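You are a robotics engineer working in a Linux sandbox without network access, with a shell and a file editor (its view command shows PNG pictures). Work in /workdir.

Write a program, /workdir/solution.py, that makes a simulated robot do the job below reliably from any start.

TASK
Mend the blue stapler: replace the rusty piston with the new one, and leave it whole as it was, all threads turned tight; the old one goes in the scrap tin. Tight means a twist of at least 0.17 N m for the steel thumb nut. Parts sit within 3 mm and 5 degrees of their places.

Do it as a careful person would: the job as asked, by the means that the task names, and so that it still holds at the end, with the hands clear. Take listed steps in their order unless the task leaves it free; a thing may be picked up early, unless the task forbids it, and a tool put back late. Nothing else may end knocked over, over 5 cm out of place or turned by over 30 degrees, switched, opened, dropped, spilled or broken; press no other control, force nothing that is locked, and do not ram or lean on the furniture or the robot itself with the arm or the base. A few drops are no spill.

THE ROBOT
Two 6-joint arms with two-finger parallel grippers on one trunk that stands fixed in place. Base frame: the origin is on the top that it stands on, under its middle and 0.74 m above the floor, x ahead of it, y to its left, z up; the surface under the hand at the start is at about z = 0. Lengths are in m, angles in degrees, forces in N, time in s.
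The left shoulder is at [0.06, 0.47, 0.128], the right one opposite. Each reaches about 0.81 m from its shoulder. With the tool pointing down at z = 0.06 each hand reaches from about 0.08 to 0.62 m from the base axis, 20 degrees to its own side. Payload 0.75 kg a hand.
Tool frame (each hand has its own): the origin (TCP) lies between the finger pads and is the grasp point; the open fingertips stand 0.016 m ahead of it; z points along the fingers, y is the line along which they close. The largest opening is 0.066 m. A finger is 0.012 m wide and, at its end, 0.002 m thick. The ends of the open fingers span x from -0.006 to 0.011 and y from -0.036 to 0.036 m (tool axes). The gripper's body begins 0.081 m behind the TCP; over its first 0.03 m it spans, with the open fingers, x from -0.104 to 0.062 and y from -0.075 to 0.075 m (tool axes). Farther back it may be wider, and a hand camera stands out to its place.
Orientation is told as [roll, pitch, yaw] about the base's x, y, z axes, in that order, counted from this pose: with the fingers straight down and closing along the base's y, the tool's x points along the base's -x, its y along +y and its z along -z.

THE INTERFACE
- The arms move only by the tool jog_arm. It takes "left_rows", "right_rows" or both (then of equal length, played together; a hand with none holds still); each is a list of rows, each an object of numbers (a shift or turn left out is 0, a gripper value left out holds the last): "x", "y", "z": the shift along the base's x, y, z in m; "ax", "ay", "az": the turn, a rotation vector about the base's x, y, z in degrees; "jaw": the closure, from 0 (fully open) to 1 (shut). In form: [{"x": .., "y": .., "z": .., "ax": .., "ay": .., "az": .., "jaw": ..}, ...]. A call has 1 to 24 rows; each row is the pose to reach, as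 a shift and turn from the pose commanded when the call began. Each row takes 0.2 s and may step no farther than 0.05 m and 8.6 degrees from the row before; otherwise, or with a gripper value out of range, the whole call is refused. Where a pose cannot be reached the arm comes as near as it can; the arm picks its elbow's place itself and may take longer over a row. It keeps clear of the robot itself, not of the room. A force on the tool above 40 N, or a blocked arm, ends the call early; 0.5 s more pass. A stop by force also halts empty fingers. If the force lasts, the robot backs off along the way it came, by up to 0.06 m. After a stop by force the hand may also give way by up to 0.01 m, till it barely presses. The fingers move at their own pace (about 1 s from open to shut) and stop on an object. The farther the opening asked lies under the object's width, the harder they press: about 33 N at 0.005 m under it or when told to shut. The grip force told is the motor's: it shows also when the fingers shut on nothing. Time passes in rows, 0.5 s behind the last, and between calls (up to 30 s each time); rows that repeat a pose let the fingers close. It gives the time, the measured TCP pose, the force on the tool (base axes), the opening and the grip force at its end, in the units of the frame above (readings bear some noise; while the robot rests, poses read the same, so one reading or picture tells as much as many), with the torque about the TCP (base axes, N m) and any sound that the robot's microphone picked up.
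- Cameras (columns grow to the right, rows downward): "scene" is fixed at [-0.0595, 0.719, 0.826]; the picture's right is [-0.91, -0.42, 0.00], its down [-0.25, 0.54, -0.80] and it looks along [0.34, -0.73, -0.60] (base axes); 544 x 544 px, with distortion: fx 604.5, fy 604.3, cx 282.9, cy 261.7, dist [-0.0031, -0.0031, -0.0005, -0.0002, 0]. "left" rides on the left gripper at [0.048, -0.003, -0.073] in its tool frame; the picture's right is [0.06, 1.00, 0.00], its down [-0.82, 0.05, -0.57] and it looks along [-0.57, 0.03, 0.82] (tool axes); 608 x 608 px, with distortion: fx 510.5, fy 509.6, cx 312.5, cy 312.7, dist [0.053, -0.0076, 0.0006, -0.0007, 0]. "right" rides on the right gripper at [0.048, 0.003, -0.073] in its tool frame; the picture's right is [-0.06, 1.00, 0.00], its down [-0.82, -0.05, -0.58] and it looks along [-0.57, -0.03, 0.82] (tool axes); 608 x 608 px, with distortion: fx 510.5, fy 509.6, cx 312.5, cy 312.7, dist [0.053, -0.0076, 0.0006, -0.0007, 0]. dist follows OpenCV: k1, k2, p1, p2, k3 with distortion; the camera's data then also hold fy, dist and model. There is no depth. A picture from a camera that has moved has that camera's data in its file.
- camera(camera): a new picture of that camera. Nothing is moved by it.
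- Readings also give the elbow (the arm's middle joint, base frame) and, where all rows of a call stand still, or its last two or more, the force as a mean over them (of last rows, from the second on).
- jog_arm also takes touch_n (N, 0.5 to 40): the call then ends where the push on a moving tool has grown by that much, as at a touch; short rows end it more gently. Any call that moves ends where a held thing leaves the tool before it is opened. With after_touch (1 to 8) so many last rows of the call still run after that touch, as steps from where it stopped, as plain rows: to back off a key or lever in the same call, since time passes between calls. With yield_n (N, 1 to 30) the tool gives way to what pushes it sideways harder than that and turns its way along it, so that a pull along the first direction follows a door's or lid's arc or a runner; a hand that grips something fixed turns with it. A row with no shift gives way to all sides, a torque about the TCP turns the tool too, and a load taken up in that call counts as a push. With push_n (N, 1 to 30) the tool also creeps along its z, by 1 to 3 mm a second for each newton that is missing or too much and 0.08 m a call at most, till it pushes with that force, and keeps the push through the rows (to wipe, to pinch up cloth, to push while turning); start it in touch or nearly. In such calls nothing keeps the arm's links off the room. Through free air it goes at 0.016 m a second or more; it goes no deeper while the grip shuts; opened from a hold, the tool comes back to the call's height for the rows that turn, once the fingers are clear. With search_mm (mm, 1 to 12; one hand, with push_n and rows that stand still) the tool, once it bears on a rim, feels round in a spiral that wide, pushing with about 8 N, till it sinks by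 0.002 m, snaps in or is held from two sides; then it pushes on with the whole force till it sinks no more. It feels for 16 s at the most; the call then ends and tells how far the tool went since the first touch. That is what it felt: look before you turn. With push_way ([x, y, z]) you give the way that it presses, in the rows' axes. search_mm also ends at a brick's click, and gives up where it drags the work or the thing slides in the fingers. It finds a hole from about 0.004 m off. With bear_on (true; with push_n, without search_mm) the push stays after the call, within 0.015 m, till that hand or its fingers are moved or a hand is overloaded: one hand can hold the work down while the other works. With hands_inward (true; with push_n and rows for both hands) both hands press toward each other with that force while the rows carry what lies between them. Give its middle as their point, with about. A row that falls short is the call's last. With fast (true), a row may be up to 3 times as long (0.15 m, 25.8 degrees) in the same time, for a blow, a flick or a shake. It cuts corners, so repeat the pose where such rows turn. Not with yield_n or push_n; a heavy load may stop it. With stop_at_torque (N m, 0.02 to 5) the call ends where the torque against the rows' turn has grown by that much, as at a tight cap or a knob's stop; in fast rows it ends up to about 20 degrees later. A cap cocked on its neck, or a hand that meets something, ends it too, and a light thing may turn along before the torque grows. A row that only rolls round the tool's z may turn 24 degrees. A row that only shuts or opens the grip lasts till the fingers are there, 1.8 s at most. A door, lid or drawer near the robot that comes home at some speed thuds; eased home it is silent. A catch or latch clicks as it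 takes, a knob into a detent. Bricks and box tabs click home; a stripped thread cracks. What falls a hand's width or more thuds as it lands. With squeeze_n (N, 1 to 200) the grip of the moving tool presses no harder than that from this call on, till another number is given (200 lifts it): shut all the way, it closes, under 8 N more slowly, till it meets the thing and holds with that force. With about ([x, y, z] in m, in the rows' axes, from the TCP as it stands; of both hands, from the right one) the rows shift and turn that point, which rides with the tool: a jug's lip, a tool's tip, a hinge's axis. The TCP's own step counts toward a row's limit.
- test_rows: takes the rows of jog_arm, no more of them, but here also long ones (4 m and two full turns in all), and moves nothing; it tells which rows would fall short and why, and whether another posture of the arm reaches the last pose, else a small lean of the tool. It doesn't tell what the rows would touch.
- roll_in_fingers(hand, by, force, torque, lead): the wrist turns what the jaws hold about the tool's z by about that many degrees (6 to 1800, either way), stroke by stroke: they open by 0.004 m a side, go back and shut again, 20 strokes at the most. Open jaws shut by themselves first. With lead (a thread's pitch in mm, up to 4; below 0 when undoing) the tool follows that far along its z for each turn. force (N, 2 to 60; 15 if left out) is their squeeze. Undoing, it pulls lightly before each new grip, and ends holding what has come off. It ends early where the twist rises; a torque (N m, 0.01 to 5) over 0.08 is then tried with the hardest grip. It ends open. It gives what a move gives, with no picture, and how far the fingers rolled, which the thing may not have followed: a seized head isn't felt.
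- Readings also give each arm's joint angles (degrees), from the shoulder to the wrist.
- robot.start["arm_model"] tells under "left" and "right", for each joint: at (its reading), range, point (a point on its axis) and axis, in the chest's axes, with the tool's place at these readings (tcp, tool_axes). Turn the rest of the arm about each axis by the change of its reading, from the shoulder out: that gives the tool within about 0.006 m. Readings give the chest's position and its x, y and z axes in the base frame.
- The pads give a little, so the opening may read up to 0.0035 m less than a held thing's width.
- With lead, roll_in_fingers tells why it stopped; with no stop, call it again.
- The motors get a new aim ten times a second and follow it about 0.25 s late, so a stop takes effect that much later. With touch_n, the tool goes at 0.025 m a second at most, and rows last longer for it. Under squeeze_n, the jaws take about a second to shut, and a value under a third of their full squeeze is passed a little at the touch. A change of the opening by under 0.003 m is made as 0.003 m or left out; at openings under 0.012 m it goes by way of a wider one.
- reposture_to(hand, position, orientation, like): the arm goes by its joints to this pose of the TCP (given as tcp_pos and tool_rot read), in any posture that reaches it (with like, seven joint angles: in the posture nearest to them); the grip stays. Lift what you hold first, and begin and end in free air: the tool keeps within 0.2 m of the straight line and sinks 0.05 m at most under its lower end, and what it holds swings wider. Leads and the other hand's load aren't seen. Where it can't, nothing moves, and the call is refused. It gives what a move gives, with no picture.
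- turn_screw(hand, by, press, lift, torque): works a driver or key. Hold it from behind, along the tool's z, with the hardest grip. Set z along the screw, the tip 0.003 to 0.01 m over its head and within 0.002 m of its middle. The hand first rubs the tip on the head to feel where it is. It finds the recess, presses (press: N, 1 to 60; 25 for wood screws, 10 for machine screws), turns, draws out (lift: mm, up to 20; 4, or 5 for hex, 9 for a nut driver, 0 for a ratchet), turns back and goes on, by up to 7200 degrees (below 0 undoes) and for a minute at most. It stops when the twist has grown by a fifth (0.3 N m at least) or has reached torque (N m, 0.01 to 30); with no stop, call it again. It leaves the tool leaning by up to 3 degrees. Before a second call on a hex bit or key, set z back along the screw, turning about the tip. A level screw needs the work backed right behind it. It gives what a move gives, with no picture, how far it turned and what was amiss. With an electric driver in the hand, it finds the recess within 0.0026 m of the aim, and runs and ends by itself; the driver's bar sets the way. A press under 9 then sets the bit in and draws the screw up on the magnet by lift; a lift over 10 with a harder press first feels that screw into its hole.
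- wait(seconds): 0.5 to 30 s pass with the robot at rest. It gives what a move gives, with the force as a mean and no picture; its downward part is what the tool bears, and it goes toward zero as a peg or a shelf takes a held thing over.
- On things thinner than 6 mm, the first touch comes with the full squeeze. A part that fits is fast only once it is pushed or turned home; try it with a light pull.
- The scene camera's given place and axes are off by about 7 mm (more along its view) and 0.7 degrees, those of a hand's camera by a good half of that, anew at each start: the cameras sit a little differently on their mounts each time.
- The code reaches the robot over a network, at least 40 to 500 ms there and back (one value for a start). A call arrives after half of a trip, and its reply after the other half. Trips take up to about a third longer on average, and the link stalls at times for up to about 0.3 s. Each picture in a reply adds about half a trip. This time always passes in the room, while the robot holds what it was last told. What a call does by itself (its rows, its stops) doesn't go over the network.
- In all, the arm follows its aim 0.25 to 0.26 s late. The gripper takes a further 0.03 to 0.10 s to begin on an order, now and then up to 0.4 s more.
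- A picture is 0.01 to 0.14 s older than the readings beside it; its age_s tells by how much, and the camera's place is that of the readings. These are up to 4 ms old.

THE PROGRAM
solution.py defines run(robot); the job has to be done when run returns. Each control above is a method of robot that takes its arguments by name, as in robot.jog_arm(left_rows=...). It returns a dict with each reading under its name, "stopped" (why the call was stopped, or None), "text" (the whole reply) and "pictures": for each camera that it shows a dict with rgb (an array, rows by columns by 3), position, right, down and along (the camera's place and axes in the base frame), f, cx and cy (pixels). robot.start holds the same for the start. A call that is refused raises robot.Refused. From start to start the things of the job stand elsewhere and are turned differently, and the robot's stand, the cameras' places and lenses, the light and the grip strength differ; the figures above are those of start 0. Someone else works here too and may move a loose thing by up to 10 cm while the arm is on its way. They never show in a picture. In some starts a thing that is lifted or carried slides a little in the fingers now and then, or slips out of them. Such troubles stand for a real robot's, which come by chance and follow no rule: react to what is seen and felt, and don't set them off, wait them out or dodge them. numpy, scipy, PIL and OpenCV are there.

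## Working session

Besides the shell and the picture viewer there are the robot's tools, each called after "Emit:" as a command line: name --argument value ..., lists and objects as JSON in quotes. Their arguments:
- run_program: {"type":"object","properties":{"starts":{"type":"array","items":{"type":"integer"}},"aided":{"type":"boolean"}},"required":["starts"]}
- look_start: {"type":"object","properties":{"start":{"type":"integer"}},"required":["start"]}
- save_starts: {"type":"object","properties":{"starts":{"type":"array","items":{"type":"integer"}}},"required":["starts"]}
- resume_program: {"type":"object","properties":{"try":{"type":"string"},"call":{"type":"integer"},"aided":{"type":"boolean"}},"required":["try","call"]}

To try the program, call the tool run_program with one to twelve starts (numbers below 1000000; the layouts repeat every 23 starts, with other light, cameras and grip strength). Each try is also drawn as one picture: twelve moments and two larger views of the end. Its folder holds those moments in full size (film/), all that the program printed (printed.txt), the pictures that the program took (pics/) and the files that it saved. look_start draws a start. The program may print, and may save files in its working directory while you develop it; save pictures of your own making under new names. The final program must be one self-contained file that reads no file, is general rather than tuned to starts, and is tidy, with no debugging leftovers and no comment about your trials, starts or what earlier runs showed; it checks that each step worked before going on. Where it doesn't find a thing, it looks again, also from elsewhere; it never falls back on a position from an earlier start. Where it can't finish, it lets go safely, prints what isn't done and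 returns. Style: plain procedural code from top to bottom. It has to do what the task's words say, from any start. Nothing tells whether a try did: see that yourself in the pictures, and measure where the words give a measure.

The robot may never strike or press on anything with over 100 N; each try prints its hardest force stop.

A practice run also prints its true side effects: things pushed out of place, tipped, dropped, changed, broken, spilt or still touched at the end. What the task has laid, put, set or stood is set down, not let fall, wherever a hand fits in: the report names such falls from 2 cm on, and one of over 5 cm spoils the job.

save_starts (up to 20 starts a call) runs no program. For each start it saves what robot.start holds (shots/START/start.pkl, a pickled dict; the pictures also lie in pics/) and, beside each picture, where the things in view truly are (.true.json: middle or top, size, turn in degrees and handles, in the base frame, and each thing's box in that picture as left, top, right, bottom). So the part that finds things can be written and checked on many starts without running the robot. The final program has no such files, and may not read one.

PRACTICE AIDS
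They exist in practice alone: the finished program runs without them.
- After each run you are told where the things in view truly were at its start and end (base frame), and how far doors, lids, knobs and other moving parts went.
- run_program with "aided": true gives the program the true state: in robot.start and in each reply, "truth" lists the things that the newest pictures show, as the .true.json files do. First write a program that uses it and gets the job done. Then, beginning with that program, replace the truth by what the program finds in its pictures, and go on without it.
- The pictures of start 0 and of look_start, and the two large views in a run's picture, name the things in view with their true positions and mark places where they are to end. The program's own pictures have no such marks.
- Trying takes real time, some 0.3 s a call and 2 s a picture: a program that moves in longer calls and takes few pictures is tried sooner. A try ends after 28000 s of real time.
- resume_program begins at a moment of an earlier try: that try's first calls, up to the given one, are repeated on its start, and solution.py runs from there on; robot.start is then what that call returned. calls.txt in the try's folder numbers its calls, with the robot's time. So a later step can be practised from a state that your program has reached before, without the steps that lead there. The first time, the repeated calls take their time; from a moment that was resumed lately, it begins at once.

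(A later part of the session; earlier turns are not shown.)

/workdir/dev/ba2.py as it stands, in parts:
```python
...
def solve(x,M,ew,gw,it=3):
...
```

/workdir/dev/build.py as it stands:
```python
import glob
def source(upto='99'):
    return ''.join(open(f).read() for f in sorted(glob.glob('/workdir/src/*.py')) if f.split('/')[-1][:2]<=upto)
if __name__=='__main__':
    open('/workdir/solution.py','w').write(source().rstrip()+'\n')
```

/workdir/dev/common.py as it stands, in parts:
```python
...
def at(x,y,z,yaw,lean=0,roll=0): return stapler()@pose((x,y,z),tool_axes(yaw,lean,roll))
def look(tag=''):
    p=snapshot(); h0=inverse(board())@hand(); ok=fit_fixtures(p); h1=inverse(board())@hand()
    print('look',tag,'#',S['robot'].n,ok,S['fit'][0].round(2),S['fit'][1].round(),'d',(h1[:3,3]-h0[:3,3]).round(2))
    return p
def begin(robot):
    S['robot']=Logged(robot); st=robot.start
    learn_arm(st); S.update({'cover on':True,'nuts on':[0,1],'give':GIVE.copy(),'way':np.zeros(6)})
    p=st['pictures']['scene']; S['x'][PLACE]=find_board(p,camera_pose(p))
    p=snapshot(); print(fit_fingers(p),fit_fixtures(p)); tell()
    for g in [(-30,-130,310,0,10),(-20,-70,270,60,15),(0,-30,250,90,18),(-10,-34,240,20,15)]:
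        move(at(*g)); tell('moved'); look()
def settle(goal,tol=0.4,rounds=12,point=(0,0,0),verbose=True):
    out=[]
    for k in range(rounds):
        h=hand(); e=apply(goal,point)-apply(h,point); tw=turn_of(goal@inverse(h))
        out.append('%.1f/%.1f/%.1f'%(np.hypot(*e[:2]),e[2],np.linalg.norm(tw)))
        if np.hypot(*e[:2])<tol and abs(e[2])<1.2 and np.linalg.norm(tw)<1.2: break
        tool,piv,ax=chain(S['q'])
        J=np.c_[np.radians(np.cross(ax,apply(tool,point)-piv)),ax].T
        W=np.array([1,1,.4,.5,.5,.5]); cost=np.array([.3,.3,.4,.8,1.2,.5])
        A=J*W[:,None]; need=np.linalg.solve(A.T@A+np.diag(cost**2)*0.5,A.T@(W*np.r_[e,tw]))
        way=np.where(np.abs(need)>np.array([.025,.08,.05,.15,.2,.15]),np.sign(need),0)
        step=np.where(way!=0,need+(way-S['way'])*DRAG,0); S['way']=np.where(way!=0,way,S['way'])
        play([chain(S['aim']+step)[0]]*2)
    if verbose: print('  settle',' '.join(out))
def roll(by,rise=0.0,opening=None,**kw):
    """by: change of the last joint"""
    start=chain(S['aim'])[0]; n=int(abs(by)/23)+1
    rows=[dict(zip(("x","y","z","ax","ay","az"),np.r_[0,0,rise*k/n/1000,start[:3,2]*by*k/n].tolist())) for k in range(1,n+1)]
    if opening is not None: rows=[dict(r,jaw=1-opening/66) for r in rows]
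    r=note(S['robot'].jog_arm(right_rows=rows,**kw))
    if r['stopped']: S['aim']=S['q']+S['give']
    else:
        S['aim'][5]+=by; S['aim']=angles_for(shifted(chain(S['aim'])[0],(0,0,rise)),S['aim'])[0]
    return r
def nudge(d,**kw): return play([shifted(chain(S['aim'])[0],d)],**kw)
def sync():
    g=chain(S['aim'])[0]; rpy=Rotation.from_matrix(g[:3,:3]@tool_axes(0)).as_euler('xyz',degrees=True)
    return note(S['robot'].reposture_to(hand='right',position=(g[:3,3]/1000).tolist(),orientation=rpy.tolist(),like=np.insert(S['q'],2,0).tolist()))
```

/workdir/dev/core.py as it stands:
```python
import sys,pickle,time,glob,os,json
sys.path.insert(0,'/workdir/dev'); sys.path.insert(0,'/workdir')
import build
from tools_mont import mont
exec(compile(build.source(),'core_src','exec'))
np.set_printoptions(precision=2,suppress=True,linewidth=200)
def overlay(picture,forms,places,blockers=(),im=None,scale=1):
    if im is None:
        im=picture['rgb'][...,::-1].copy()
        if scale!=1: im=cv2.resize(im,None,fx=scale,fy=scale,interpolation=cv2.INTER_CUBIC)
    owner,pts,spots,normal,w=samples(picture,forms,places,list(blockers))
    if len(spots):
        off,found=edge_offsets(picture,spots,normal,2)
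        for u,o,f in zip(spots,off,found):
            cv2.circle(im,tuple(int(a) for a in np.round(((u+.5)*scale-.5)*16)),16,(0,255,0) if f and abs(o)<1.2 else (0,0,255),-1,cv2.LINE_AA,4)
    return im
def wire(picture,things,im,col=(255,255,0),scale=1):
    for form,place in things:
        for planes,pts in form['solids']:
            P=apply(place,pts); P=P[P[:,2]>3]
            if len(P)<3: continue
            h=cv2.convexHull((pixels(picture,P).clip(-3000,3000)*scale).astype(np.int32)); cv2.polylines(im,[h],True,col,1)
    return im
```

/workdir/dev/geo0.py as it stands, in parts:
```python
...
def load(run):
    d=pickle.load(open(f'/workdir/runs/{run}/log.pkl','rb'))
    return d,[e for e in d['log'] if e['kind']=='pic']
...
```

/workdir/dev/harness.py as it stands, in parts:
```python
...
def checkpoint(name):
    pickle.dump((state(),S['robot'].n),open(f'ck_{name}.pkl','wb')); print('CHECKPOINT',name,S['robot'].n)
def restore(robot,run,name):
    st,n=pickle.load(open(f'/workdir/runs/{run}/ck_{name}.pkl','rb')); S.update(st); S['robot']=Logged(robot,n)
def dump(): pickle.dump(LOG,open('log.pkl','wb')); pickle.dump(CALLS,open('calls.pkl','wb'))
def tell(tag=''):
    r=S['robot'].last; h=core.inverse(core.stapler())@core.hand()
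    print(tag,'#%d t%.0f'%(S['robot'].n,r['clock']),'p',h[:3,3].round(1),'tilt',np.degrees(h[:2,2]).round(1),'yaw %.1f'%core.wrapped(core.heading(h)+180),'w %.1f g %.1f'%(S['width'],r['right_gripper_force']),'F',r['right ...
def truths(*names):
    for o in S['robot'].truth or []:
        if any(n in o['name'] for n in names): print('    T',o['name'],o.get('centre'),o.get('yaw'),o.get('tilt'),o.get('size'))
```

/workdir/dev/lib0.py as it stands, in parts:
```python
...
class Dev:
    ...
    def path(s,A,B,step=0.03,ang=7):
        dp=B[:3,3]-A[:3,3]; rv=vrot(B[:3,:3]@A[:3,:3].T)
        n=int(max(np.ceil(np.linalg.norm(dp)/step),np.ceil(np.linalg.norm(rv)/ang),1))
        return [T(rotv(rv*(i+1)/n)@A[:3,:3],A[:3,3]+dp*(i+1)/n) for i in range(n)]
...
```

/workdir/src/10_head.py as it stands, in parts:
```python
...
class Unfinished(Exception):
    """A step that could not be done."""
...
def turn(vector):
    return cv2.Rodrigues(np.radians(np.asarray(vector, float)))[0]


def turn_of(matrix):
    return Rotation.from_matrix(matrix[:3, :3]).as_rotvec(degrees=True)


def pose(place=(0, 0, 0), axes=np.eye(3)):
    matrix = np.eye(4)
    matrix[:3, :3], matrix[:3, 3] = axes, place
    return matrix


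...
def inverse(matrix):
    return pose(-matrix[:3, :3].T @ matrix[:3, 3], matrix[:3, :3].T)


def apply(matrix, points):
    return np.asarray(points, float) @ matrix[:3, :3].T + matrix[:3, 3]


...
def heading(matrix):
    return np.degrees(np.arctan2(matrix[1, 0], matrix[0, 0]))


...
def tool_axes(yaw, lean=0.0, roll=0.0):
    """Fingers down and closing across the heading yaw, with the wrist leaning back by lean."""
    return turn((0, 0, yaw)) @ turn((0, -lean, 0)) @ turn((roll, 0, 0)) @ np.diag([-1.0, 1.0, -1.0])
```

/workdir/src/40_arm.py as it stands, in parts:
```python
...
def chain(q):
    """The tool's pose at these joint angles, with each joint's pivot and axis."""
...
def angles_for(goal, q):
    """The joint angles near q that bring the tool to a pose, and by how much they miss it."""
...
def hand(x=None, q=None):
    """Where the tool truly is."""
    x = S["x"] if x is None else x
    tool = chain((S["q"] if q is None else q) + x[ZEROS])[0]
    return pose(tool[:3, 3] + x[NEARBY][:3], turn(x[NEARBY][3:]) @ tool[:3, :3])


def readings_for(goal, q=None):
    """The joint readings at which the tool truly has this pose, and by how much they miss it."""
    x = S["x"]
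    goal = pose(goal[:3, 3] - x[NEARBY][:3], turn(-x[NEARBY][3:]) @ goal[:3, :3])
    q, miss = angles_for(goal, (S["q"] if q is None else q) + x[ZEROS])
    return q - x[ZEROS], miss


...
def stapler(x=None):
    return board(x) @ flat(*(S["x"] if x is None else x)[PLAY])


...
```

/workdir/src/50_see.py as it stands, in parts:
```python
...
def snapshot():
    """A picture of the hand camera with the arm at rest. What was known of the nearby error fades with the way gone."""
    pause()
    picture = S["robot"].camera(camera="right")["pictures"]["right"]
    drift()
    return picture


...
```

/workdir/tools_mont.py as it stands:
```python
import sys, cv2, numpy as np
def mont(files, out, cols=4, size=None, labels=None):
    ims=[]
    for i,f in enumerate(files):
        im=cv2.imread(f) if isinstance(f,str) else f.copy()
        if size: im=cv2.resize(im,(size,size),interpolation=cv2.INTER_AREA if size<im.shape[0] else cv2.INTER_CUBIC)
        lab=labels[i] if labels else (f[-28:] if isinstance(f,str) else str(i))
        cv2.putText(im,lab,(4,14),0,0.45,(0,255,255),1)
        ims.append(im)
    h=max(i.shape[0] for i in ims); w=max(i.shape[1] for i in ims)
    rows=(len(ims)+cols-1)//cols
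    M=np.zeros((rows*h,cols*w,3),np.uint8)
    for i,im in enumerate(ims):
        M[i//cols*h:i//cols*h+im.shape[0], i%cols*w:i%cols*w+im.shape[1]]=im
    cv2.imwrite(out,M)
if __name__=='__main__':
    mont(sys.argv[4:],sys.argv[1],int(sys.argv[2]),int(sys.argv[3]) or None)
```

```bash
cd /workdir; cat > dev/an_steps4.py <<'EOF'
from core import *
s=7
D=pickle.load(open(f'/workdir/runs/012_start{s}/steps.pkl','rb'))
C=[c for c in pickle.load(open(f'/workdir/runs/012_start{s}/calls.pkl','rb'))]
byaim={tuple(c['aim'].round(6)):c for c in C}
np.set_printoptions(formatter={'float':lambda x:'%7.2f'%x})
for g,n,q,a0,a1,q1 in D[:40]:
    c=byaim[tuple(a0.round(6))]; raw=np.array(c['r']['right_joint angles'])[JOINTS]
    print(n,a1[[1,2,4]],raw[[1,2,4]],(a1-raw)[[1,2,4]],np.array(list(c['kw']['right_rows'][-1].values()))*[1000,1000,1000,1,1,1],c['r']['clock'])
EOF
cd dev; python3 an_steps4.py
```

```text
1 [  29.85   39.32  110.42] [  30.90   39.40  110.80] [  -1.05   -0.08   -0.38] [  -1.62   -0.11    4.81   -0.34   -1.22    0.53] 15.6
2 [  30.29   38.76  109.84] [  31.40   38.20  110.80] [  -1.11    0.56   -0.96] [   5.61    1.11   -0.90    0.95    0.15   -1.27] 16.8
1 [  31.91   37.13  110.51] [  32.70   37.20  110.90] [  -0.79   -0.07   -0.39] [   2.36    3.35   -5.87   -0.60    0.33    0.84] 17.7
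2 [  32.88   37.62  111.91] [  33.50   37.30  112.00] [  -0.62    0.32   -0.09] [   0.39   -4.50  -10.54   -2.61    1.24   -0.23] 18.8
1 [  31.72   36.71  112.09] [  33.50   37.00  112.40] [  -1.78   -0.29   -0.31] [  -7.55    2.81   14.17    2.05   -0.31    0.23] 19.6
2 [  32.10   36.55  110.76] [  33.50   36.60  111.00] [  -1.40   -0.05   -0.24] [   7.56    1.99   -2.34    0.29   -1.61   -0.26] 20.8
1 [  30.78   36.68  110.38] [  33.50   36.40  111.00] [  -2.72    0.28   -0.62] [  -6.45    1.72   10.67    1.52   -0.52    1.17] 21.7
2 [  32.19   36.46  110.02] [  33.50   36.50  110.30] [  -1.31   -0.04   -0.28] [   3.03    3.96  -11.05   -0.48    0.84    0.23] 22.8
1 [  32.94   36.33  109.57] [  33.50   36.90  109.40] [  -0.56   -0.57    0.17] [   6.09    0.22   -5.76   -0.30   -0.21   -1.38] 23.8
2 [  32.61   36.08  111.03] [  33.60   36.20  111.00] [  -0.99   -0.12    0.03] [   0.59   -6.84    4.06   -0.97    0.12   -0.32] 25.1
1 [  31.82   36.88  111.82] [  33.70   36.20  112.00] [  -1.88    0.68   -0.18] [  -7.07   -2.37    2.77   -0.38    0.90    0.49] 26.0
2 [  32.79   37.74  111.24] [  33.70   37.60  111.50] [  -0.91    0.14   -0.26] [  -0.98    3.88  -12.41   -1.02    0.68   -0.18] 27.1
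1 [  31.90   37.65  111.96] [  33.70   37.50  112.40] [  -1.80    0.15   -0.44] [   4.55   -8.07    8.12   -0.26   -0.85   -0.36] 28.0
2 [  33.64   37.50  111.54] [  34.40   37.60  111.90] [  -0.76   -0.10   -0.36] [  -1.90    7.69  -14.06   -1.06    0.46    0.07] 29.1
1 [  33.44   38.09  110.48] [  34.50   37.60  111.00] [  -1.06    0.49   -0.52] [   3.76    0.23   -1.34    0.67   -0.17   -0.10] 30.0
2 [  32.78   38.29  111.62] [  34.50   38.00  111.70] [  -1.72    0.29   -0.08] [  -6.62   -2.43    4.74   -0.23    0.87   -0.27] 31.1
1 [  33.86   37.80  111.70] [  34.50   38.20  111.70] [  -0.64   -0.40    0.00] [  -1.32    4.07   -6.78   -0.58    0.36    0.90] 32.0
2 [  32.29   39.06  110.18] [  34.50   38.90  110.50] [  -2.21    0.16   -0.32] [   5.54   -3.69    6.99    1.87   -0.42   -0.27] 33.1
1 [  33.53   38.31  109.69] [  34.50   38.80  110.10] [  -0.97   -0.49   -0.41] [   1.23    5.82   -6.92   -0.57   -0.92    0.09] 34.3
2 [  33.02   39.26  111.39] [  34.50   38.80  111.60] [  -1.48    0.46   -0.21] [  -0.14  -10.28    0.11   -1.98    0.89   -0.59] 35.4
1 [  31.89   39.49  110.46] [  34.50   39.30  110.90] [  -2.61    0.19   -0.44] [  -4.44    3.52    8.24    2.08   -0.15    0.29] 36.3
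2 [  32.81   38.02  111.18] [  34.40   38.30  111.40] [  -1.59   -0.28   -0.22] [   3.87   -0.08   -0.53   -0.65   -0.66    0.71] 37.4
1 [  33.28   38.87  111.91] [  34.50   38.30  112.20] [  -1.22    0.57   -0.29] [  -0.97   -3.08   -7.93   -1.71    1.05   -1.14] 38.3
2 [  33.25   38.91  111.69] [  34.50   38.40  112.30] [  -1.25    0.51   -0.61] [  -1.93    1.99   -0.02    0.50    0.44    0.98] 39.4
1 [  31.89   37.72  112.71] [  34.50   37.50  113.30] [  -2.61    0.22   -0.59] [  -4.71   -2.11   17.35    1.11   -1.15   -0.68] 40.3
2 [  34.11   37.14  112.70] [  34.50   37.60  112.70] [  -0.39   -0.46   -0.00] [   7.11    2.22  -16.03   -1.44    0.81    0.19] 41.3
1 [  32.83   37.59  112.69] [  34.50   36.90  113.60] [  -1.67    0.69   -0.91] [   0.87   -4.61    8.69    0.70   -0.43   -0.19] 42.2
2 [  33.00   36.96  113.24] [  34.50   36.80  113.50] [  -1.50    0.16   -0.26] [  -1.08    0.15    1.57    0.30    0.59   -0.65] 43.3
1 [  33.31   36.86  111.56] [  34.50   36.90  112.30] [  -1.19   -0.04   -0.74] [  -3.94   10.46   -2.35    1.34   -0.62    1.63] 44.2
2 [  32.39   36.17  112.07] [  34.50   36.00  112.60] [  -2.11    0.17   -0.53] [  -6.14    0.72   11.14    1.15   -0.25    0.01] 45.3
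1 [  34.30   37.75  112.96] [  34.70   37.40  113.20] [  -0.40    0.35   -0.24] [   3.38   -4.28  -23.58   -3.92    2.03    0.41] 46.2
2 [  32.90   38.79  112.23] [  35.20   37.90  113.10] [  -2.30    0.89   -0.87] [   2.87   -4.28    6.77    1.04   -0.45   -1.33] 47.3
1 [  34.76   37.00  112.04] [  35.40   37.10  112.90] [  -0.64   -0.10   -0.86] [   4.23    6.24   -7.37   -0.42   -0.83    0.81] 48.2
2 [  33.66   38.27  111.90] [  35.50   37.80  112.50] [  -1.84    0.47   -0.60] [  -6.44   -0.58    3.32    0.39    0.65    0.27] 49.3
1 [  32.47   37.83  111.17] [  35.20   37.70  111.60] [  -2.73    0.13   -0.43] [   1.27    0.27   12.10    2.06   -1.16   -0.32] 50.2
2 [  33.01   36.70  111.71] [  35.00   36.80  112.00] [  -1.99   -0.10   -0.29] [   4.96   -1.76    0.97   -0.33   -0.62   -0.60] 51.3
1 [  33.00   36.41  111.28] [  34.90   36.10  112.00] [  -1.90    0.31   -0.72] [   0.41    2.06    1.46    0.70   -0.22    0.85] 52.2
2 [  32.70   36.05  112.52] [  34.90   35.90  112.90] [  -2.20    0.15   -0.38] [  -4.35   -2.43    4.33   -0.60    0.09   -0.89] 53.3
1 [  32.54   37.51  111.02] [  34.90   36.60  111.80] [  -2.36    0.91   -0.78] [  -0.78    3.42   -5.86    0.50    0.47    1.18] 54.2
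2 [  33.39   37.07  111.08] [  34.90   36.70  111.70] [  -1.51    0.37   -0.62] [   5.01   -0.44   -5.09   -0.62   -0.14   -1.49] 55.4
```

```bash
cd /workdir; cat > src/45_move.py <<'EOF'
# ---------------------------------------------------------------- moving

# A joint comes to rest short of its aim by what it gives under the load and by its friction.
GIVE = np.array([0.05, -1.3, 0.0, -0.08, -0.3, 0.05])
DRAG = np.array([0.13, 0.95, 0.3, 0.1, 0.15, 0.17])


def note(reply):
    """Take in the readings of a reply."""
    axes = Rotation.from_euler("xyz", reply["right_tool_rot"], degrees=True).as_matrix() @ tool_axes(0)
    read = pose(1000 * np.array(reply["right_tcp_pos"]), axes)
    S["q"] = angles_for(read, np.array(reply["right_joint angles"])[JOINTS])[0]
    S["width"], S["force"] = 1000 * reply["right_width"], np.array(reply["right_force"])
    return reply


def commanded():
    return chain(S["aim"])[0]


def restate():
    """Tell the robot its aim outright, where it is not sure that both have the same one."""
    if S["unsure"]:
        aim = commanded()
        angles = Rotation.from_matrix(aim[:3, :3] @ tool_axes(0)).as_euler("xyz", degrees=True)
        note(S["robot"].reposture_to(hand="right", position=(aim[:3, 3] / 1000).tolist(), orientation=angles.tolist(),
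                                     like=np.insert(S["q"], 2, 0).tolist()))
        S["unsure"] = False


def between(start, end, step=30.0, angle=7.0):
    """Evenly spaced poses on the straight way to end."""
    shift, about = end[:3, 3] - start[:3, 3], turn_of(end @ inverse(start))
    count = int(max(np.linalg.norm(shift) / step, np.linalg.norm(about) / angle)) + 1
    return [pose(start[:3, 3] + shift * k / count, turn(about * k / count) @ start[:3, :3]) for k in range(1, count + 1)]


def jog(poses, opening=None, **options):
    """One call through poses as the motors read them, with the jaws at an opening."""
    start = commanded()
    steps = [np.r_[(p[:3, 3] - start[:3, 3]) / 1000, turn_of(p @ inverse(start))] for p in poses]
    rows = [dict(zip(("x", "y", "z", "ax", "ay", "az"), step.tolist())) for step in steps]
    if opening is not None:
        rows = [dict(row, jaw=float(np.clip(1 - opening / 66, 0, 1))) for row in rows]
    reply = note(S["robot"].jog_arm(right_rows=rows, **options))
    if reply["stopped"] or "push_n" in options:
        S["aim"], S["unsure"] = S["q"].copy(), True
    else:
        for p in poses:
            S["aim"] = angles_for(p, S["aim"])[0]
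    return reply


def play(poses, opening=None, **options):
    """Go through poses in as many rows and calls as it takes, unless something stops the arm."""
    poses = [p for a, b in zip([commanded()] + poses, poses) for p in between(a, b, 45, 8)]
    for first in range(0, len(poses), 24):
        reply = jog(poses[first:first + 24], opening, **options)
        if reply["stopped"]:
            break
    return reply


def jaws(opening, **options):
    return jog([commanded()], opening, **options)


def pause(seconds=0.5):
    return note(S["robot"].wait(seconds=seconds))


def angles_along(goal):
    """The joint readings for a goal and the way that each joint turns last when going straight there."""
    q, way = S["q"], np.zeros(6)
    for place in between(hand(), goal):
        before, (q, miss) = q, readings_for(place, q)
        way = np.clip(way + (q - before) / 0.3, -1, 1)
    if miss > 1 or (q < S["limits"][:, 0] + 1).any() or (q > S["limits"][:, 1] - 1).any():
        raise Unfinished("a place is out of reach")
    return q, way


def move(goal, opening=None, step=30.0, **options):
    """Go straight to a true pose."""
    q, way = angles_along(goal)
    end = chain(q + S["give"] + way * DRAG)[0]
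    return play(between(commanded(), end, step) + [end], opening, **options)


def settle(goal, across=0.7, high=1.5, point=(0, 0, 16), rounds=14):
    """Work against the joints' friction till a point of the tool is where a goal puts it."""
    restate()
    for _ in range(rounds):
        error, twist = apply(goal, point) - apply(hand(), point), turn_of(goal @ inverse(hand()))
        S["trace"].append('%.1f/%.1f/%.1f'%(np.hypot(*error[:2]),error[2],np.linalg.norm(twist)))
        if np.hypot(*error[:2]) < across and abs(error[2]) < high and np.linalg.norm(twist) < 1.3:
            return True
        tool, pivots, axes = chain(S["q"])
        slope = np.c_[np.radians(np.cross(axes, apply(tool, point) - pivots)), axes].T
        weight = np.array([1, 1, 0.5 / high, 0.7, 0.7, 0.7])
        cost = np.array([0.1, 0.1 if abs(error[2]) > high else 30, 0.4, 0.2, 0.1, 0.1])
        slope = slope * weight[:, None]
        need = np.linalg.solve(slope.T @ slope + np.diag(cost ** 2), slope.T @ (weight * np.r_[error, twist]))
        way, wanted = np.clip(need / 0.08, -1, 1), S["q"] + need
        play(2 * [chain(wanted + S["give"] + way * DRAG)[0]])
        S["give"] = S["give"] + np.clip(wanted - S["q"], -0.5, 0.5) * np.array([0.3, 0.8, 0.25, 0.3, 0.25, 0.3])
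    return False


EOF
python3 - <<'EOF'
s=open('dev/common.py').read()
i=s.index('def settle'); j=s.index('def roll'); s=s[:i]+s[j:]
s=s[:s.index('def sync')]
s=s.replace("'way':np.zeros(6)})","'unsure':True,'trace':[]}); restate()")
s=s.replace("if r['stopped']: S['aim']=S['q']+S['give']","if r['stopped']: S['aim']=S['q'].copy(); S['unsure']=True")
s+='''
def trace(): print('   settle',' '.join(S['trace']),S['give']); S['trace'].clear()
'''
open('dev/common.py','w').write(s)
EOF
cat > solution.py <<'EOF'
import sys; sys.path.insert(0,'/workdir/dev')
from common import *
def run(robot):
    try:
        begin(robot)
        for k in range(8):
            g=at(np.random.uniform(-20,20),-34+np.random.uniform(-20,20),np.random.uniform(225,245),np.random.uniform(40,80),np.random.uniform(0,20))
            move(g); settle(g,0.5); trace()
        g=at(0,-34,220,60,0); move(g); look(); settle(g); trace(); checkpoint('hover')
        g=at(0,-34,201,60,0); move(g,opening=36,step=5); settle(g,1); trace(); tell('down'); look(); checkpoint('down')
        for k in range(14):
            roll(165-S['aim'][5]); tell('back')
            g=pose(apply(stapler(),(0,-34,200.5+0.9*k)),hand()[:3,:3]); g[:3,:3]=tool_axes(heading(hand())+180)
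            settle(g,1.5,1.5); trace()
            jaws(0,squeeze_n=20); tell('shut')
            roll(-330,0.9); tell('turned')
            p=snapshot(); truths('nut')
            z0=hand()[2,3]; nudge((0,0,14)); tell('pull'); z1=hand()[2,3]
            if z1-z0>3: break
            nudge((0,0,-14)); jaws(36)
        checkpoint('off')
        nudge((0,0,20)); snapshot(); truths('nut')
    finally:
        dump()
EOF
```

```text
(no output)
```

Emit:
run_program --starts '[0]' --aided true

```text
start 0: the program ran to its end; ended at 81 s after 70 calls; force stops 0; side effects: none; picture: runs/013_start0/film.png
truly, at the start (base frame, m): new piston middle [0.36, -0.289, 0.062], turned -90.0 degrees; stapler head cover middle [0.32, -0.03, 0.169], turned -90.0 degrees; steel thumb nut middle [0.32, 0.004, 0.188], turned -90.0 degrees; steel thumb nut middle [0.32, -0.064, 0.188], turned -90.0 degrees; scrap tin top [0.225, -0.315, 0.016], turned -90.0 degrees; scrap tin middle [0.225, -0.315, 0.025], turned -90.0 degrees; seat foam middle [0.48, 0.6, 0.032]; clamped air stapler middle [0.32, -0.099, 0.103], turned -90.0 degrees; bare seat pad middle [0.48, 0.6, 0.008], turned -94.0 degrees; service board middle [0.3, -0.08, 0.031], turned -90.0 degrees; pliers middle [0.571, 0.305, 0.008], turned -2.0 degrees
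truly, at the end (base frame, m): new piston middle [0.36, -0.289, 0.062], turned -90.0 degrees; stapler head cover middle [0.32, -0.03, 0.169], turned -90.0 degrees; steel thumb nut middle [0.32, 0.004, 0.188], turned -90.0 degrees; steel thumb nut middle [0.32, -0.064, 0.189], turned -129.0 degrees; scrap tin top [0.225, -0.315, 0.016], turned -90.0 degrees; clamped air stapler middle [0.32, -0.099, 0.103], turned -90.0 degrees; service board middle [0.3, -0.08, 0.031], turned -90.0 degrees; stapler leaflet middle [0.581, -0.11, 0.133], turned -95.0 degrees; scrap tin middle [0.225, -0.315, 0.025], turned -90.0 degrees; seat foam middle [0.48, 0.6, 0.032]; bare seat pad middle [0.48, 0.6, 0.008], turned -94.0 degrees; tape measure middle [0.524, 0.194, 0.033], turned -96.0 degrees; pliers middle [0.571, 0.305, 0.008], turned -2.0 degrees
[-0.13 -1.41  0.03  0.06 -0.26 -0.25]
   settle 1.5/0.9/0.2 1.7/0.5/0.2 1.3/-0.5/0.4 0.7/1.0/0.5 1.1/1.3/0.3 1.6/0.9/0.7 1.4/-0.0/0.1 1.1/-0.2/0.1 0.7/-0.1/0.2 0.2/-0.0/0.3 [ 0.02 -1.33 -0.1   0.01 -0.3   0.02]
   settle 0.7/1.9/0.1 0.5/1.8/0.1 0.7/1.7/0.2 0.6/1.7/0.2 0.4/1.6/0.2 0.2/-0.2/0.2 [-0.01 -1.04 -0.5   0.13 -0.07 -0.15]
   settle 1.0/0.5/0.4 0.9/0.1/0.3 0.6/0.0/0.2 0.2/-0.3/0.1 [-0.01 -1.1  -0.46  0.08 -0.08 -0.1 ]
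   settle 1.4/2.1/0.3 1.3/1.6/0.1 0.7/0.3/0.1 0.3/-0.8/0.1 [-0.09 -1.23 -0.47  0.14  0.02 -0.17]
   settle 0.4/-0.9/0.3 [-0.09 -1.23 -0.47  0.14  0.02 -0.17]
look  # 53 True [0.99 0.97 0.83 1.   1.  ] [73. 34. 81. 37. 52.] d [-0.1   0.02 -0.44]
   settle 1.7/2.9/0.2 0.3/2.8/0.5 1.0/0.1/0.2 0.6/-0.9/0.2 [-0.04 -1.47 -0.44  0.1   0.07 -0.08]
CHECKPOINT hover 56
   settle 1.1/-0.3/0.2 1.4/-0.1/0.8 0.4/-0.2/0.3 [-0.02 -1.39 -0.48  0.07  0.03 -0.06]
down #59 t67 p [  0.4 -33.8 201.2] tilt [-0.1 -0.2] yaw 59.9 w 35.9 g 0.0 F [0.4, 0.6, 0.7] M [-0.1, 0.06, -0.01] lead [ 0.08 -1.39 -0.5  -0.03 -0.02  0.02] q [56.9 25.9 58.7  0.6 96.1 -5.3]
look  # 61 True [1.   1.   0.89 1.   1.  ] [56. 20. 64. 10. 57.] d [0.38 0.07 0.3 ]
CHECKPOINT down 61
back #62 t71 p [  0.8 -33.5 201.9] tilt [-0.1 -0.1] yaw -109.9 w 35.9 g 0.0 F [0.7, -0.9, -1.2] M [0.0, 0.05, 0.04] lead [ 0.11 -1.33 -0.51 -0.07  0.09  0.51] q [ 56.9  25.9  58.7   0.7  96.  164.5]
   settle 0.9/-1.4/0.2 [-0.02 -1.39 -0.48  0.07  0.03 -0.06]
shut #63 t72 p [  0.2 -33.2 202. ] tilt [-0.1 -0.1] yaw -110.3 w 23.7 g 19.3 F [-0.9, -1.2, 0.6] M [0.05, -0.09, 0.01] lead [ 0.03 -1.31 -0.53 -0.08  0.09  0.03] q [ 57.   25.8  58.7   0.7  96.  165. ]
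turned #64 t76 p [  0.8 -33.2 203.2] tilt [ 0.1 -0.3] yaw -141.3 w 23.7 g 18.9 F [-0.6, -0.3, -1.4] M [-0.01, -0.07, 0.01] lead [-0.04 -1.4  -0.32  0.23 -0.06 -0.9 ] q [  57.    26.    58.2    0.4   96.3 -164.1]
    T steel thumb nut [0.32, 0.004, 0.188] -90.0 0 [0.025, 0.025, 0.014]
    T steel thumb nut [0.32, -0.064, 0.189] -126.0 0 [0.025, 0.025, 0.014]
pull #67 t78 p [ -0.5 -34.2 209.9] tilt [-0.4 -0.9] yaw -140.7 w 24.2 g 21.6 F [-4.1, -5.5, -16.8] M [0.09, -0.03, -0.04] lead [-0.05 -1.42 -1.69  0.13  0.53 -0.31] q [  57.    26.6   56.     0.5   98.8 -164.7]
CHECKPOINT off 67
   ! 68 jog_arm 79.3 ['stopped in row 1 (right hand): the held thing left the tool; the commanded pose is now the measured one']
    T steel thumb nut [0.32, 0.004, 0.188] -90.0 0 [0.025, 0.025, 0.014]
    T steel thumb nut [0.32, -0.064, 0.189] -129.0 0 [0.025, 0.025, 0.014]
```

```bash
cd /workdir; cut -c1-200 $(ls -d runs/* | tail -1)/printed.txt | grep -v "0.004, 0.188"
```

```text
True True
 #3 t3 p [ -32.4 -270.9  373.2] tilt [ 0.4 -0.7] yaw -2.6 w 66.0 g 0.0 F [-0.6, -1.0, 1.3] M [0.02, -0.02, -0.01] lead [-0.06  0.03 -0.14  0.03  0.07  0.02] q [ 36.1  -7.6  70.1   0.  118.1  36. ]
moved #4 t5 p [ -30.5 -131.5  309.3] tilt [9.7 0.1] yaw -0.2 w 66.0 g 0.2 F [-2.3, -3.3, -2.8] M [-0.04, 0.09, -0.01] lead [ 0.37 -0.   -0.84 -0.45 -0.25  0.12] q [ 57.    2.8  71.6  -7.2 100.4  53. ]
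look  # 6 True [0.93 0.   0.81 0.   0.98] [92.  0. 29.  0. 29.] d [-0.91 -0.37 -0.53]
moved #7 t10 p [-20.6 -69.7 271.5] tilt [ 7.7 13.3] yaw 59.9 w 66.0 g 0.1 F [-0.2, 0.2, 1.1] M [-0.12, -0.02, -0.02] lead [-0.19  0.05 -0.18  0.05  0.09 -0.3 ] q [56.2  5.9 75.9  1.7 83.2 -6.1]
look  # 9 True [1.   0.93 0.94 0.94 0.96] [78. 15. 59. 23. 31.] d [-0.67 -0.83  0.46]
moved #10 t13 p [ -0.8 -30.8 248.3] tilt [ 0.1 17.7] yaw 89.8 w 66.0 g 0.1 F [-3.1, -4.3, -2.1] M [0.04, -0.07, -0.01] lead [-0.12 -0.04 -1.08  0.08  0.33 -0.27] q [ 52.9  15.2  68.1  11.3  82.7 -39.2
look  # 12 True [0.99 0.85 0.98 1.   1.  ] [89. 13. 82. 28. 48.] d [ 0.31 -0.05 -0.32]
moved #13 t17 p [-10.7 -34.5 239. ] tilt [13.9  5.4] yaw 20.2 w 66.0 g 0.0 F [-2.4, -5.1, -1.8] M [0.06, -0.01, 0.04] lead [ 0.21  0.08 -1.12 -0.37  0.55  0.41] q [62.2 15.3 69.1 -9.2 84.6 39.6]
look  # 15 True [0.96 0.33 0.92 1.   1.  ] [19.  3. 78.  2. 42.] d [-0.44  0.31  0.2 ]
   settle 0.7/2.3/0.3 0.3/0.5/0.3 [ 0.01 -1.44  0.05 -0.01 -0.35  0.04]
   settle 1.0/-0.4/0.2 0.9/-0.6/0.2 0.9/0.1/0.2 0.9/0.1/0.2 0.7/0.1/0.2 0.1/0.2/0.3 [-0.12 -1.39  0.03  0.03 -0.27 -0.19]
   settle 0.7/0.4/0.3 0.3/0.1/0.5 [-0.13 -1.41  0.03  0.06 -0.26 -0.25]
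   settle 1.5/0.9/0.2 1.7/0.5/0.2 1.3/-0.5/0.4 0.7/1.0/0.5 1.1/1.3/0.3 1.6/0.9/0.7 1.4/-0.0/0.1 1.1/-0.2/0.1 0.7/-0.1/0.2 0.2/-0.0/0.3 [ 0.02 -1.33 -0.1   0.01 -0.3   0.02]
   settle 0.7/1.9/0.1 0.5/1.8/0.1 0.7/1.7/0.2 0.6/1.7/0.2 0.4/1.6/0.2 0.2/-0.2/0.2 [-0.01 -1.04 -0.5   0.13 -0.07 -0.15]
   settle 1.0/0.5/0.4 0.9/0.1/0.3 0.6/0.0/0.2 0.2/-0.3/0.1 [-0.01 -1.1  -0.46  0.08 -0.08 -0.1 ]
   settle 1.4/2.1/0.3 1.3/1.6/0.1 0.7/0.3/0.1 0.3/-0.8/0.1 [-0.09 -1.23 -0.47  0.14  0.02 -0.17]
   settle 0.4/-0.9/0.3 [-0.09 -1.23 -0.47  0.14  0.02 -0.17]
look  # 53 True [0.99 0.97 0.83 1.   1.  ] [73. 34. 81. 37. 52.] d [-0.1   0.02 -0.44]
   settle 1.7/2.9/0.2 0.3/2.8/0.5 1.0/0.1/0.2 0.6/-0.9/0.2 [-0.04 -1.47 -0.44  0.1   0.07 -0.08]
CHECKPOINT hover 56
   settle 1.1/-0.3/0.2 1.4/-0.1/0.8 0.4/-0.2/0.3 [-0.02 -1.39 -0.48  0.07  0.03 -0.06]
down #59 t67 p [  0.4 -33.8 201.2] tilt [-0.1 -0.2] yaw 59.9 w 35.9 g 0.0 F [0.4, 0.6, 0.7] M [-0.1, 0.06, -0.01] lead [ 0.08 -1.39 -0.5  -0.03 -0.02  0.02] q [56.9 25.9 58.7  0.6 96.1 -5.3]
look  # 61 True [1.   1.   0.89 1.   1.  ] [56. 20. 64. 10. 57.] d [0.38 0.07 0.3 ]
CHECKPOINT down 61
back #62 t71 p [  0.8 -33.5 201.9] tilt [-0.1 -0.1] yaw -109.9 w 35.9 g 0.0 F [0.7, -0.9, -1.2] M [0.0, 0.05, 0.04] lead [ 0.11 -1.33 -0.51 -0.07  0.09  0.51] q [ 56.9  25.9  58.7   0.7  96.  164.5]
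   settle 0.9/-1.4/0.2 [-0.02 -1.39 -0.48  0.07  0.03 -0.06]
shut #63 t72 p [  0.2 -33.2 202. ] tilt [-0.1 -0.1] yaw -110.3 w 23.7 g 19.3 F [-0.9, -1.2, 0.6] M [0.05, -0.09, 0.01] lead [ 0.03 -1.31 -0.53 -0.08  0.09  0.03] q [ 57.   25.8  58.7   0.7  96.  165. 
turned #64 t76 p [  0.8 -33.2 203.2] tilt [ 0.1 -0.3] yaw -141.3 w 23.7 g 18.9 F [-0.6, -0.3, -1.4] M [-0.01, -0.07, 0.01] lead [-0.04 -1.4  -0.32  0.23 -0.06 -0.9 ] q [  57.    26.    58.2    0.4   9
    T steel thumb nut [0.32, -0.064, 0.189] -126.0 0 [0.025, 0.025, 0.014]
pull #67 t78 p [ -0.5 -34.2 209.9] tilt [-0.4 -0.9] yaw -140.7 w 24.2 g 21.6 F [-4.1, -5.5, -16.8] M [0.09, -0.03, -0.04] lead [-0.05 -1.42 -1.69  0.13  0.53 -0.31] q [  57.    26.6   56.     0.5   98
CHECKPOINT off 67
   ! 68 jog_arm 79.3 ['stopped in row 1 (right hand): the held thing left the tool; the commanded pose is now the measured one']
    T steel thumb nut [0.32, -0.064, 0.189] -129.0 0 [0.025, 0.025, 0.014]
```

```bash
cd /workdir; cat > solution.py <<'EOF'
import sys; sys.path.insert(0,'/workdir/dev')
from common import *
def run(robot):
    try:
        restore(robot,'013_start0','down')
        for k in range(15):
            roll(165-S['aim'][5]); 
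            z=[o for o in (S['robot'].truth or [{'name':'nut','centre':[0,-.06,.188]}]) if 'nut' in o['name'] and o['centre'][1]<-.03][0]['centre'][2]*1000
            g=pose(apply(stapler(),(0,-34,z+13)),tool_axes(heading(hand())+180))
            settle(g,1.2,1.5); trace()
            jaws(0,squeeze_n=20); tell('shut')
            roll(-330,0.9); tell('turned')
            p=snapshot(); truths('nut'); checkpoint('s%d'%k)
            jaws(36)
    finally:
        dump()
EOF
```

```text
(no output)
```

Emit:
resume_program --try "013_start0" --call 61 --aided true

```text
start 0: the program ran to its end; ended at 257 s after 117 calls; force stops 0; side effects: none; picture: runs/014_start0/film.png
truly, at the start (base frame, m): new piston middle [0.36, -0.289, 0.062], turned -90.0 degrees; stapler head cover middle [0.32, -0.03, 0.169], turned -90.0 degrees; steel thumb nut middle [0.32, 0.004, 0.188], turned -90.0 degrees; steel thumb nut middle [0.32, -0.064, 0.188], turned -90.0 degrees; scrap tin top [0.225, -0.315, 0.016], turned -90.0 degrees; scrap tin middle [0.225, -0.315, 0.025], turned -90.0 degrees; seat foam middle [0.48, 0.6, 0.032]; clamped air stapler middle [0.32, -0.099, 0.103], turned -90.0 degrees; bare seat pad middle [0.48, 0.6, 0.008], turned -94.0 degrees; service board middle [0.3, -0.08, 0.031], turned -90.0 degrees; pliers middle [0.571, 0.305, 0.008], turned -2.0 degrees
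truly, at the end (base frame, m): new piston middle [0.36, -0.289, 0.062], turned -90.0 degrees; stapler head cover middle [0.32, -0.03, 0.169], turned -90.0 degrees; steel thumb nut middle [0.32, 0.004, 0.188], turned -90.0 degrees; steel thumb nut middle [0.32, -0.064, 0.194], turned 169.0 degrees; scrap tin top [0.225, -0.315, 0.016], turned -90.0 degrees; clamped air stapler middle [0.32, -0.099, 0.103], turned -90.0 degrees; service board middle [0.3, -0.08, 0.031], turned -90.0 degrees; stapler leaflet middle [0.581, -0.11, 0.133], turned -95.0 degrees; scrap tin middle [0.225, -0.315, 0.025], turned -90.0 degrees; seat foam middle [0.48, 0.6, 0.032]; tape measure middle [0.524, 0.194, 0.033], turned -96.0 degrees; bare seat pad middle [0.48, 0.6, 0.008], turned -94.0 degrees; pliers middle [0.571, 0.305, 0.008], turned -2.0 degrees
.0 F [0.1, -1.0, 6.5] M [-0.05, 0.04, -0.04] lead [ 0.15 -0.11 -0.07  0.04 -0.06  0.13] q [ 56.9  25.6  57.8   0.7  96.9 164.8]
turned #151 t216 p [  0.3 -33.9 208.1] tilt [-0.  -0.2] yaw -141.1 w 24.2 g 17.2 F [-0.3, -0.4, 8.6] M [-0.06, 0.05, 0.0] lead [ 0.06 -0.34  0.1   0.21 -0.17 -0.74] q [  57.    25.9   57.4    0.6   97.2 -164.3]
    T steel thumb nut [0.32, 0.004, 0.188] -90.0 0 [0.025, 0.025, 0.014]
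    T steel thumb nut [0.32, -0.064, 0.194] -100.0 0 [0.025, 0.025, 0.014]
CHECKPOINT s11 153
   settle 1.0/3.0/0.5 0.8/4.8/0.5 0.5/2.9/0.4 0.1/0.3/0.1 [-0.03 -1.67 -0.32  0.05  0.08 -0.07]
shut #159 t226 p [ -0.  -34.2 208. ] tilt [-0.   0.1] yaw -109.7 w 23.9 g 17.2 F [1.0, 1.7, 0.2] M [0.07, -0.07, 0.02] lead [-0.02 -2.45 -0.16  0.01  0.07 -0.08] q [ 56.9  25.6  58.    0.8  96.7 164.2]
turned #160 t230 p [  0.1 -34.6 208.9] tilt [0.2 0.2] yaw -140.6 w 23.9 g 17.1 F [1.6, 1.3, -0.4] M [0.02, -0.03, 0.0] lead [-0.03 -2.19 -0.57  0.12  0.4  -0.97] q [  56.9   25.4   58.1    0.7   96.6 -164.9]
    T steel thumb nut [0.32, 0.004, 0.188] -90.0 0 [0.025, 0.025, 0.014]
    T steel thumb nut [0.32, -0.065, 0.195] -130.0 0 [0.025, 0.025, 0.014]
CHECKPOINT s12 162
   settle 0.5/-3.6/0.5 0.3/-3.6/0.6 0.6/-1.7/0.4 0.3/-1.4/0.4 [ 0.02 -1.01 -0.33 -0.03  0.16  0.06]
shut #168 t240 p [ -0.2 -34.3 207. ] tilt [-0.3 -0. ] yaw -110.0 w 23.7 g 19.2 F [-2.0, -2.6, 1.8] M [0.02, -0.02, 0.01] lead [ 0.15 -0.22 -0.51 -0.1   0.31  0.04] q [ 56.8  25.7  57.9   0.9  96.8 164.5]
turned #169 t244 p [  0.3 -34.2 207.1] tilt [-0.2 -0.3] yaw -140.2 w 23.7 g 19.7 F [-1.2, -1.5, -0.1] M [0.08, -0.05, -0.01] lead [ 0.08 -0.46 -0.27  0.19  0.1  -0.2 ] q [  56.9   26.    57.5    0.6   97.3 -165.3]
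    T steel thumb nut [0.32, 0.004, 0.188] -90.0 0 [0.025, 0.025, 0.014]
    T steel thumb nut [0.32, -0.064, 0.194] -160.0 0 [0.025, 0.025, 0.014]
CHECKPOINT s13 171
   settle 0.9/1.3/0.5 [ 0.02 -1.01 -0.33 -0.03  0.16  0.06]
shut #174 t251 p [ -0.1 -33.8 204.2] tilt [-0.3 -0.4] yaw -110.4 w 23.9 g 19.0 F [1.2, 1.9, 3.0] M [0.01, 0.06, 0.07] lead [ 0.05 -0.55 -0.69  0.09  0.47  0.03] q [ 56.9  26.1  57.9   0.7  96.9 165. ]
turned #175 t255 p [  0.6 -34.  206.8] tilt [-0.2 -0.5] yaw -141.1 w 23.9 g 18.9 F [1.6, 1.6, 1.4] M [-0.05, 0.03, 0.0] lead [ 0.07 -0.61 -0.26  0.25  0.13 -0.63] q [  56.9   26.2   57.3    0.6   97.4 -164.4]
    T steel thumb nut [0.32, 0.004, 0.188] -90.0 0 [0.025, 0.025, 0.014]
    T steel thumb nut [0.32, -0.064, 0.196] 169.0 0 [0.025, 0.025, 0.014]
CHECKPOINT s14 177
```

```bash
cd /workdir; R=$(ls -d runs/* | tail -1); cut -c1-150 $R/printed.txt | grep -v "0.004, 0.188" | grep -v "settle\|shut"; python3 tools_mont.py tmp/m.png 5 360 $(ls $R/pics/*right.png | tail -15)
```

```text
turned #64 t76 p [  0.7 -33.5 203. ] tilt [ 0.1 -0.3] yaw -141.2 w 23.7 g 19.1 F [-0.6, 0.3, -2.6] M [0.01, -0.03, -0.04] lead [-0.03 -1.32 -0.49  0.2
    T steel thumb nut [0.32, -0.064, 0.189] -126.0 0 [0.025, 0.025, 0.014]
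CHECKPOINT s0 66
turned #74 t90 p [  0.2 -33.5 203.5] tilt [0.1 0.2] yaw -140.5 w 23.4 g 19.4 F [2.0, 1.5, -7.3] M [-0.1, -0.18, 0.01] lead [-0.02 -2.15 -0.18  0.21  0
    T steel thumb nut [0.32, -0.064, 0.19] -157.0 0 [0.025, 0.025, 0.014]
CHECKPOINT s1 76
turned #80 t101 p [ -0.  -34.  205.3] tilt [0.1 0.3] yaw -141.1 w 24.2 g 18.7 F [1.8, 1.2, -2.4] M [0.12, -0.06, -0.02] lead [ 0.02 -1.91 -0.38  0.14 
    T steel thumb nut [0.32, -0.064, 0.191] 173.0 0 [0.025, 0.025, 0.014]
CHECKPOINT s2 82
turned #87 t113 p [  0.7 -33.8 205.8] tilt [0.4 0.2] yaw -140.6 w 23.7 g 18.9 F [-0.6, -1.2, 0.9] M [0.02, 0.03, -0.04] lead [ 0.01 -0.48 -0.45  0.34 
    T steel thumb nut [0.32, -0.064, 0.192] 142.0 0 [0.025, 0.025, 0.014]
CHECKPOINT s3 89
turned #93 t124 p [  1.  -33.4 206.4] tilt [0.4 0.3] yaw -141.3 w 23.7 g 19.3 F [0.4, 0.1, 1.4] M [0.01, 0.11, -0.06] lead [ 0.05 -0.57 -0.37  0.25  0
    T steel thumb nut [0.32, -0.064, 0.193] 111.0 0 [0.025, 0.025, 0.014]
CHECKPOINT s4 95
turned #103 t138 p [  0.7 -33.7 206.6] tilt [0.1 0.4] yaw -140.3 w 23.9 g 18.6 F [0.4, 2.3, -0.4] M [-0.15, 0.04, -0.04] lead [-0.05 -1.46 -0.48 -0.11
    T steel thumb nut [0.32, -0.064, 0.193] 80.0 0 [0.025, 0.025, 0.014]
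CHECKPOINT s5 105
turned #111 t151 p [  0.3 -33.5 205.2] tilt [-0.  -0.3] yaw -140.3 w 23.9 g 18.6 F [-1.5, -3.0, 3.7] M [-0.09, 0.02, -0.01] lead [ 0.08 -0.49 -0.27  0
    T steel thumb nut [0.32, -0.064, 0.194] 50.0 0 [0.025, 0.025, 0.014]
CHECKPOINT s6 113
turned #119 t164 p [  0.8 -34.5 211.2] tilt [0.  0.5] yaw -140.1 w 23.9 g 18.9 F [3.7, 6.0, 2.6] M [-0.08, 0.11, -0.01] lead [ 0.08 -2.07 -0.06 -0.02 
    T steel thumb nut [0.32, -0.065, 0.198] 20.0 0 [0.025, 0.025, 0.014]
CHECKPOINT s7 121
turned #125 t175 p [ -0.2 -34.8 213.4] tilt [0.3 0.6] yaw -141.1 w 23.9 g 19.6 F [2.3, 3.4, 0.5] M [-0.07, 0.06, -0.02] lead [-0.07 -1.73 -0.34  0.13 
    T steel thumb nut [0.32, -0.064, 0.196] -11.0 0 [0.025, 0.025, 0.014]
CHECKPOINT s8 127
turned #134 t189 p [  0.3 -34.  209.9] tilt [0.4 0.1] yaw -139.9 w 23.9 g 17.5 F [-2.0, -2.7, -0.3] M [0.09, -0.03, -0.02] lead [ 0.11 -1.03 -0.22  0.
    T steel thumb nut [0.32, -0.064, 0.195] -41.0 0 [0.025, 0.025, 0.014]
CHECKPOINT s9 136
turned #144 t204 p [ -0.1 -34.7 208.7] tilt [0.2 0.1] yaw -140.2 w 23.7 g 19.4 F [-0.3, 0.4, -1.1] M [0.1, -0.07, 0.02] lead [-0.18 -0.88 -0.47  0.13 
    T steel thumb nut [0.32, -0.065, 0.195] -70.0 0 [0.025, 0.025, 0.014]
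CHECKPOINT s10 146
turned #151 t216 p [  0.3 -33.9 208.1] tilt [-0.  -0.2] yaw -141.1 w 24.2 g 17.2 F [-0.3, -0.4, 8.6] M [-0.06, 0.05, 0.0] lead [ 0.06 -0.34  0.1   0.2
    T steel thumb nut [0.32, -0.064, 0.194] -100.0 0 [0.025, 0.025, 0.014]
CHECKPOINT s11 153
turned #160 t230 p [  0.1 -34.6 208.9] tilt [0.2 0.2] yaw -140.6 w 23.9 g 17.1 F [1.6, 1.3, -0.4] M [0.02, -0.03, 0.0] lead [-0.03 -2.19 -0.57  0.12  
    T steel thumb nut [0.32, -0.065, 0.195] -130.0 0 [0.025, 0.025, 0.014]
CHECKPOINT s12 162
turned #169 t244 p [  0.3 -34.2 207.1] tilt [-0.2 -0.3] yaw -140.2 w 23.7 g 19.7 F [-1.2, -1.5, -0.1] M [0.08, -0.05, -0.01] lead [ 0.08 -0.46 -0.27  
    T steel thumb nut [0.32, -0.064, 0.194] -160.0 0 [0.025, 0.025, 0.014]
CHECKPOINT s13 171
turned #175 t255 p [  0.6 -34.  206.8] tilt [-0.2 -0.5] yaw -141.1 w 23.9 g 18.9 F [1.6, 1.6, 1.4] M [-0.05, 0.03, 0.0] lead [ 0.07 -0.61 -0.26  0.25 
    T steel thumb nut [0.32, -0.064, 0.196] 169.0 0 [0.025, 0.025, 0.014]
CHECKPOINT s14 177
```

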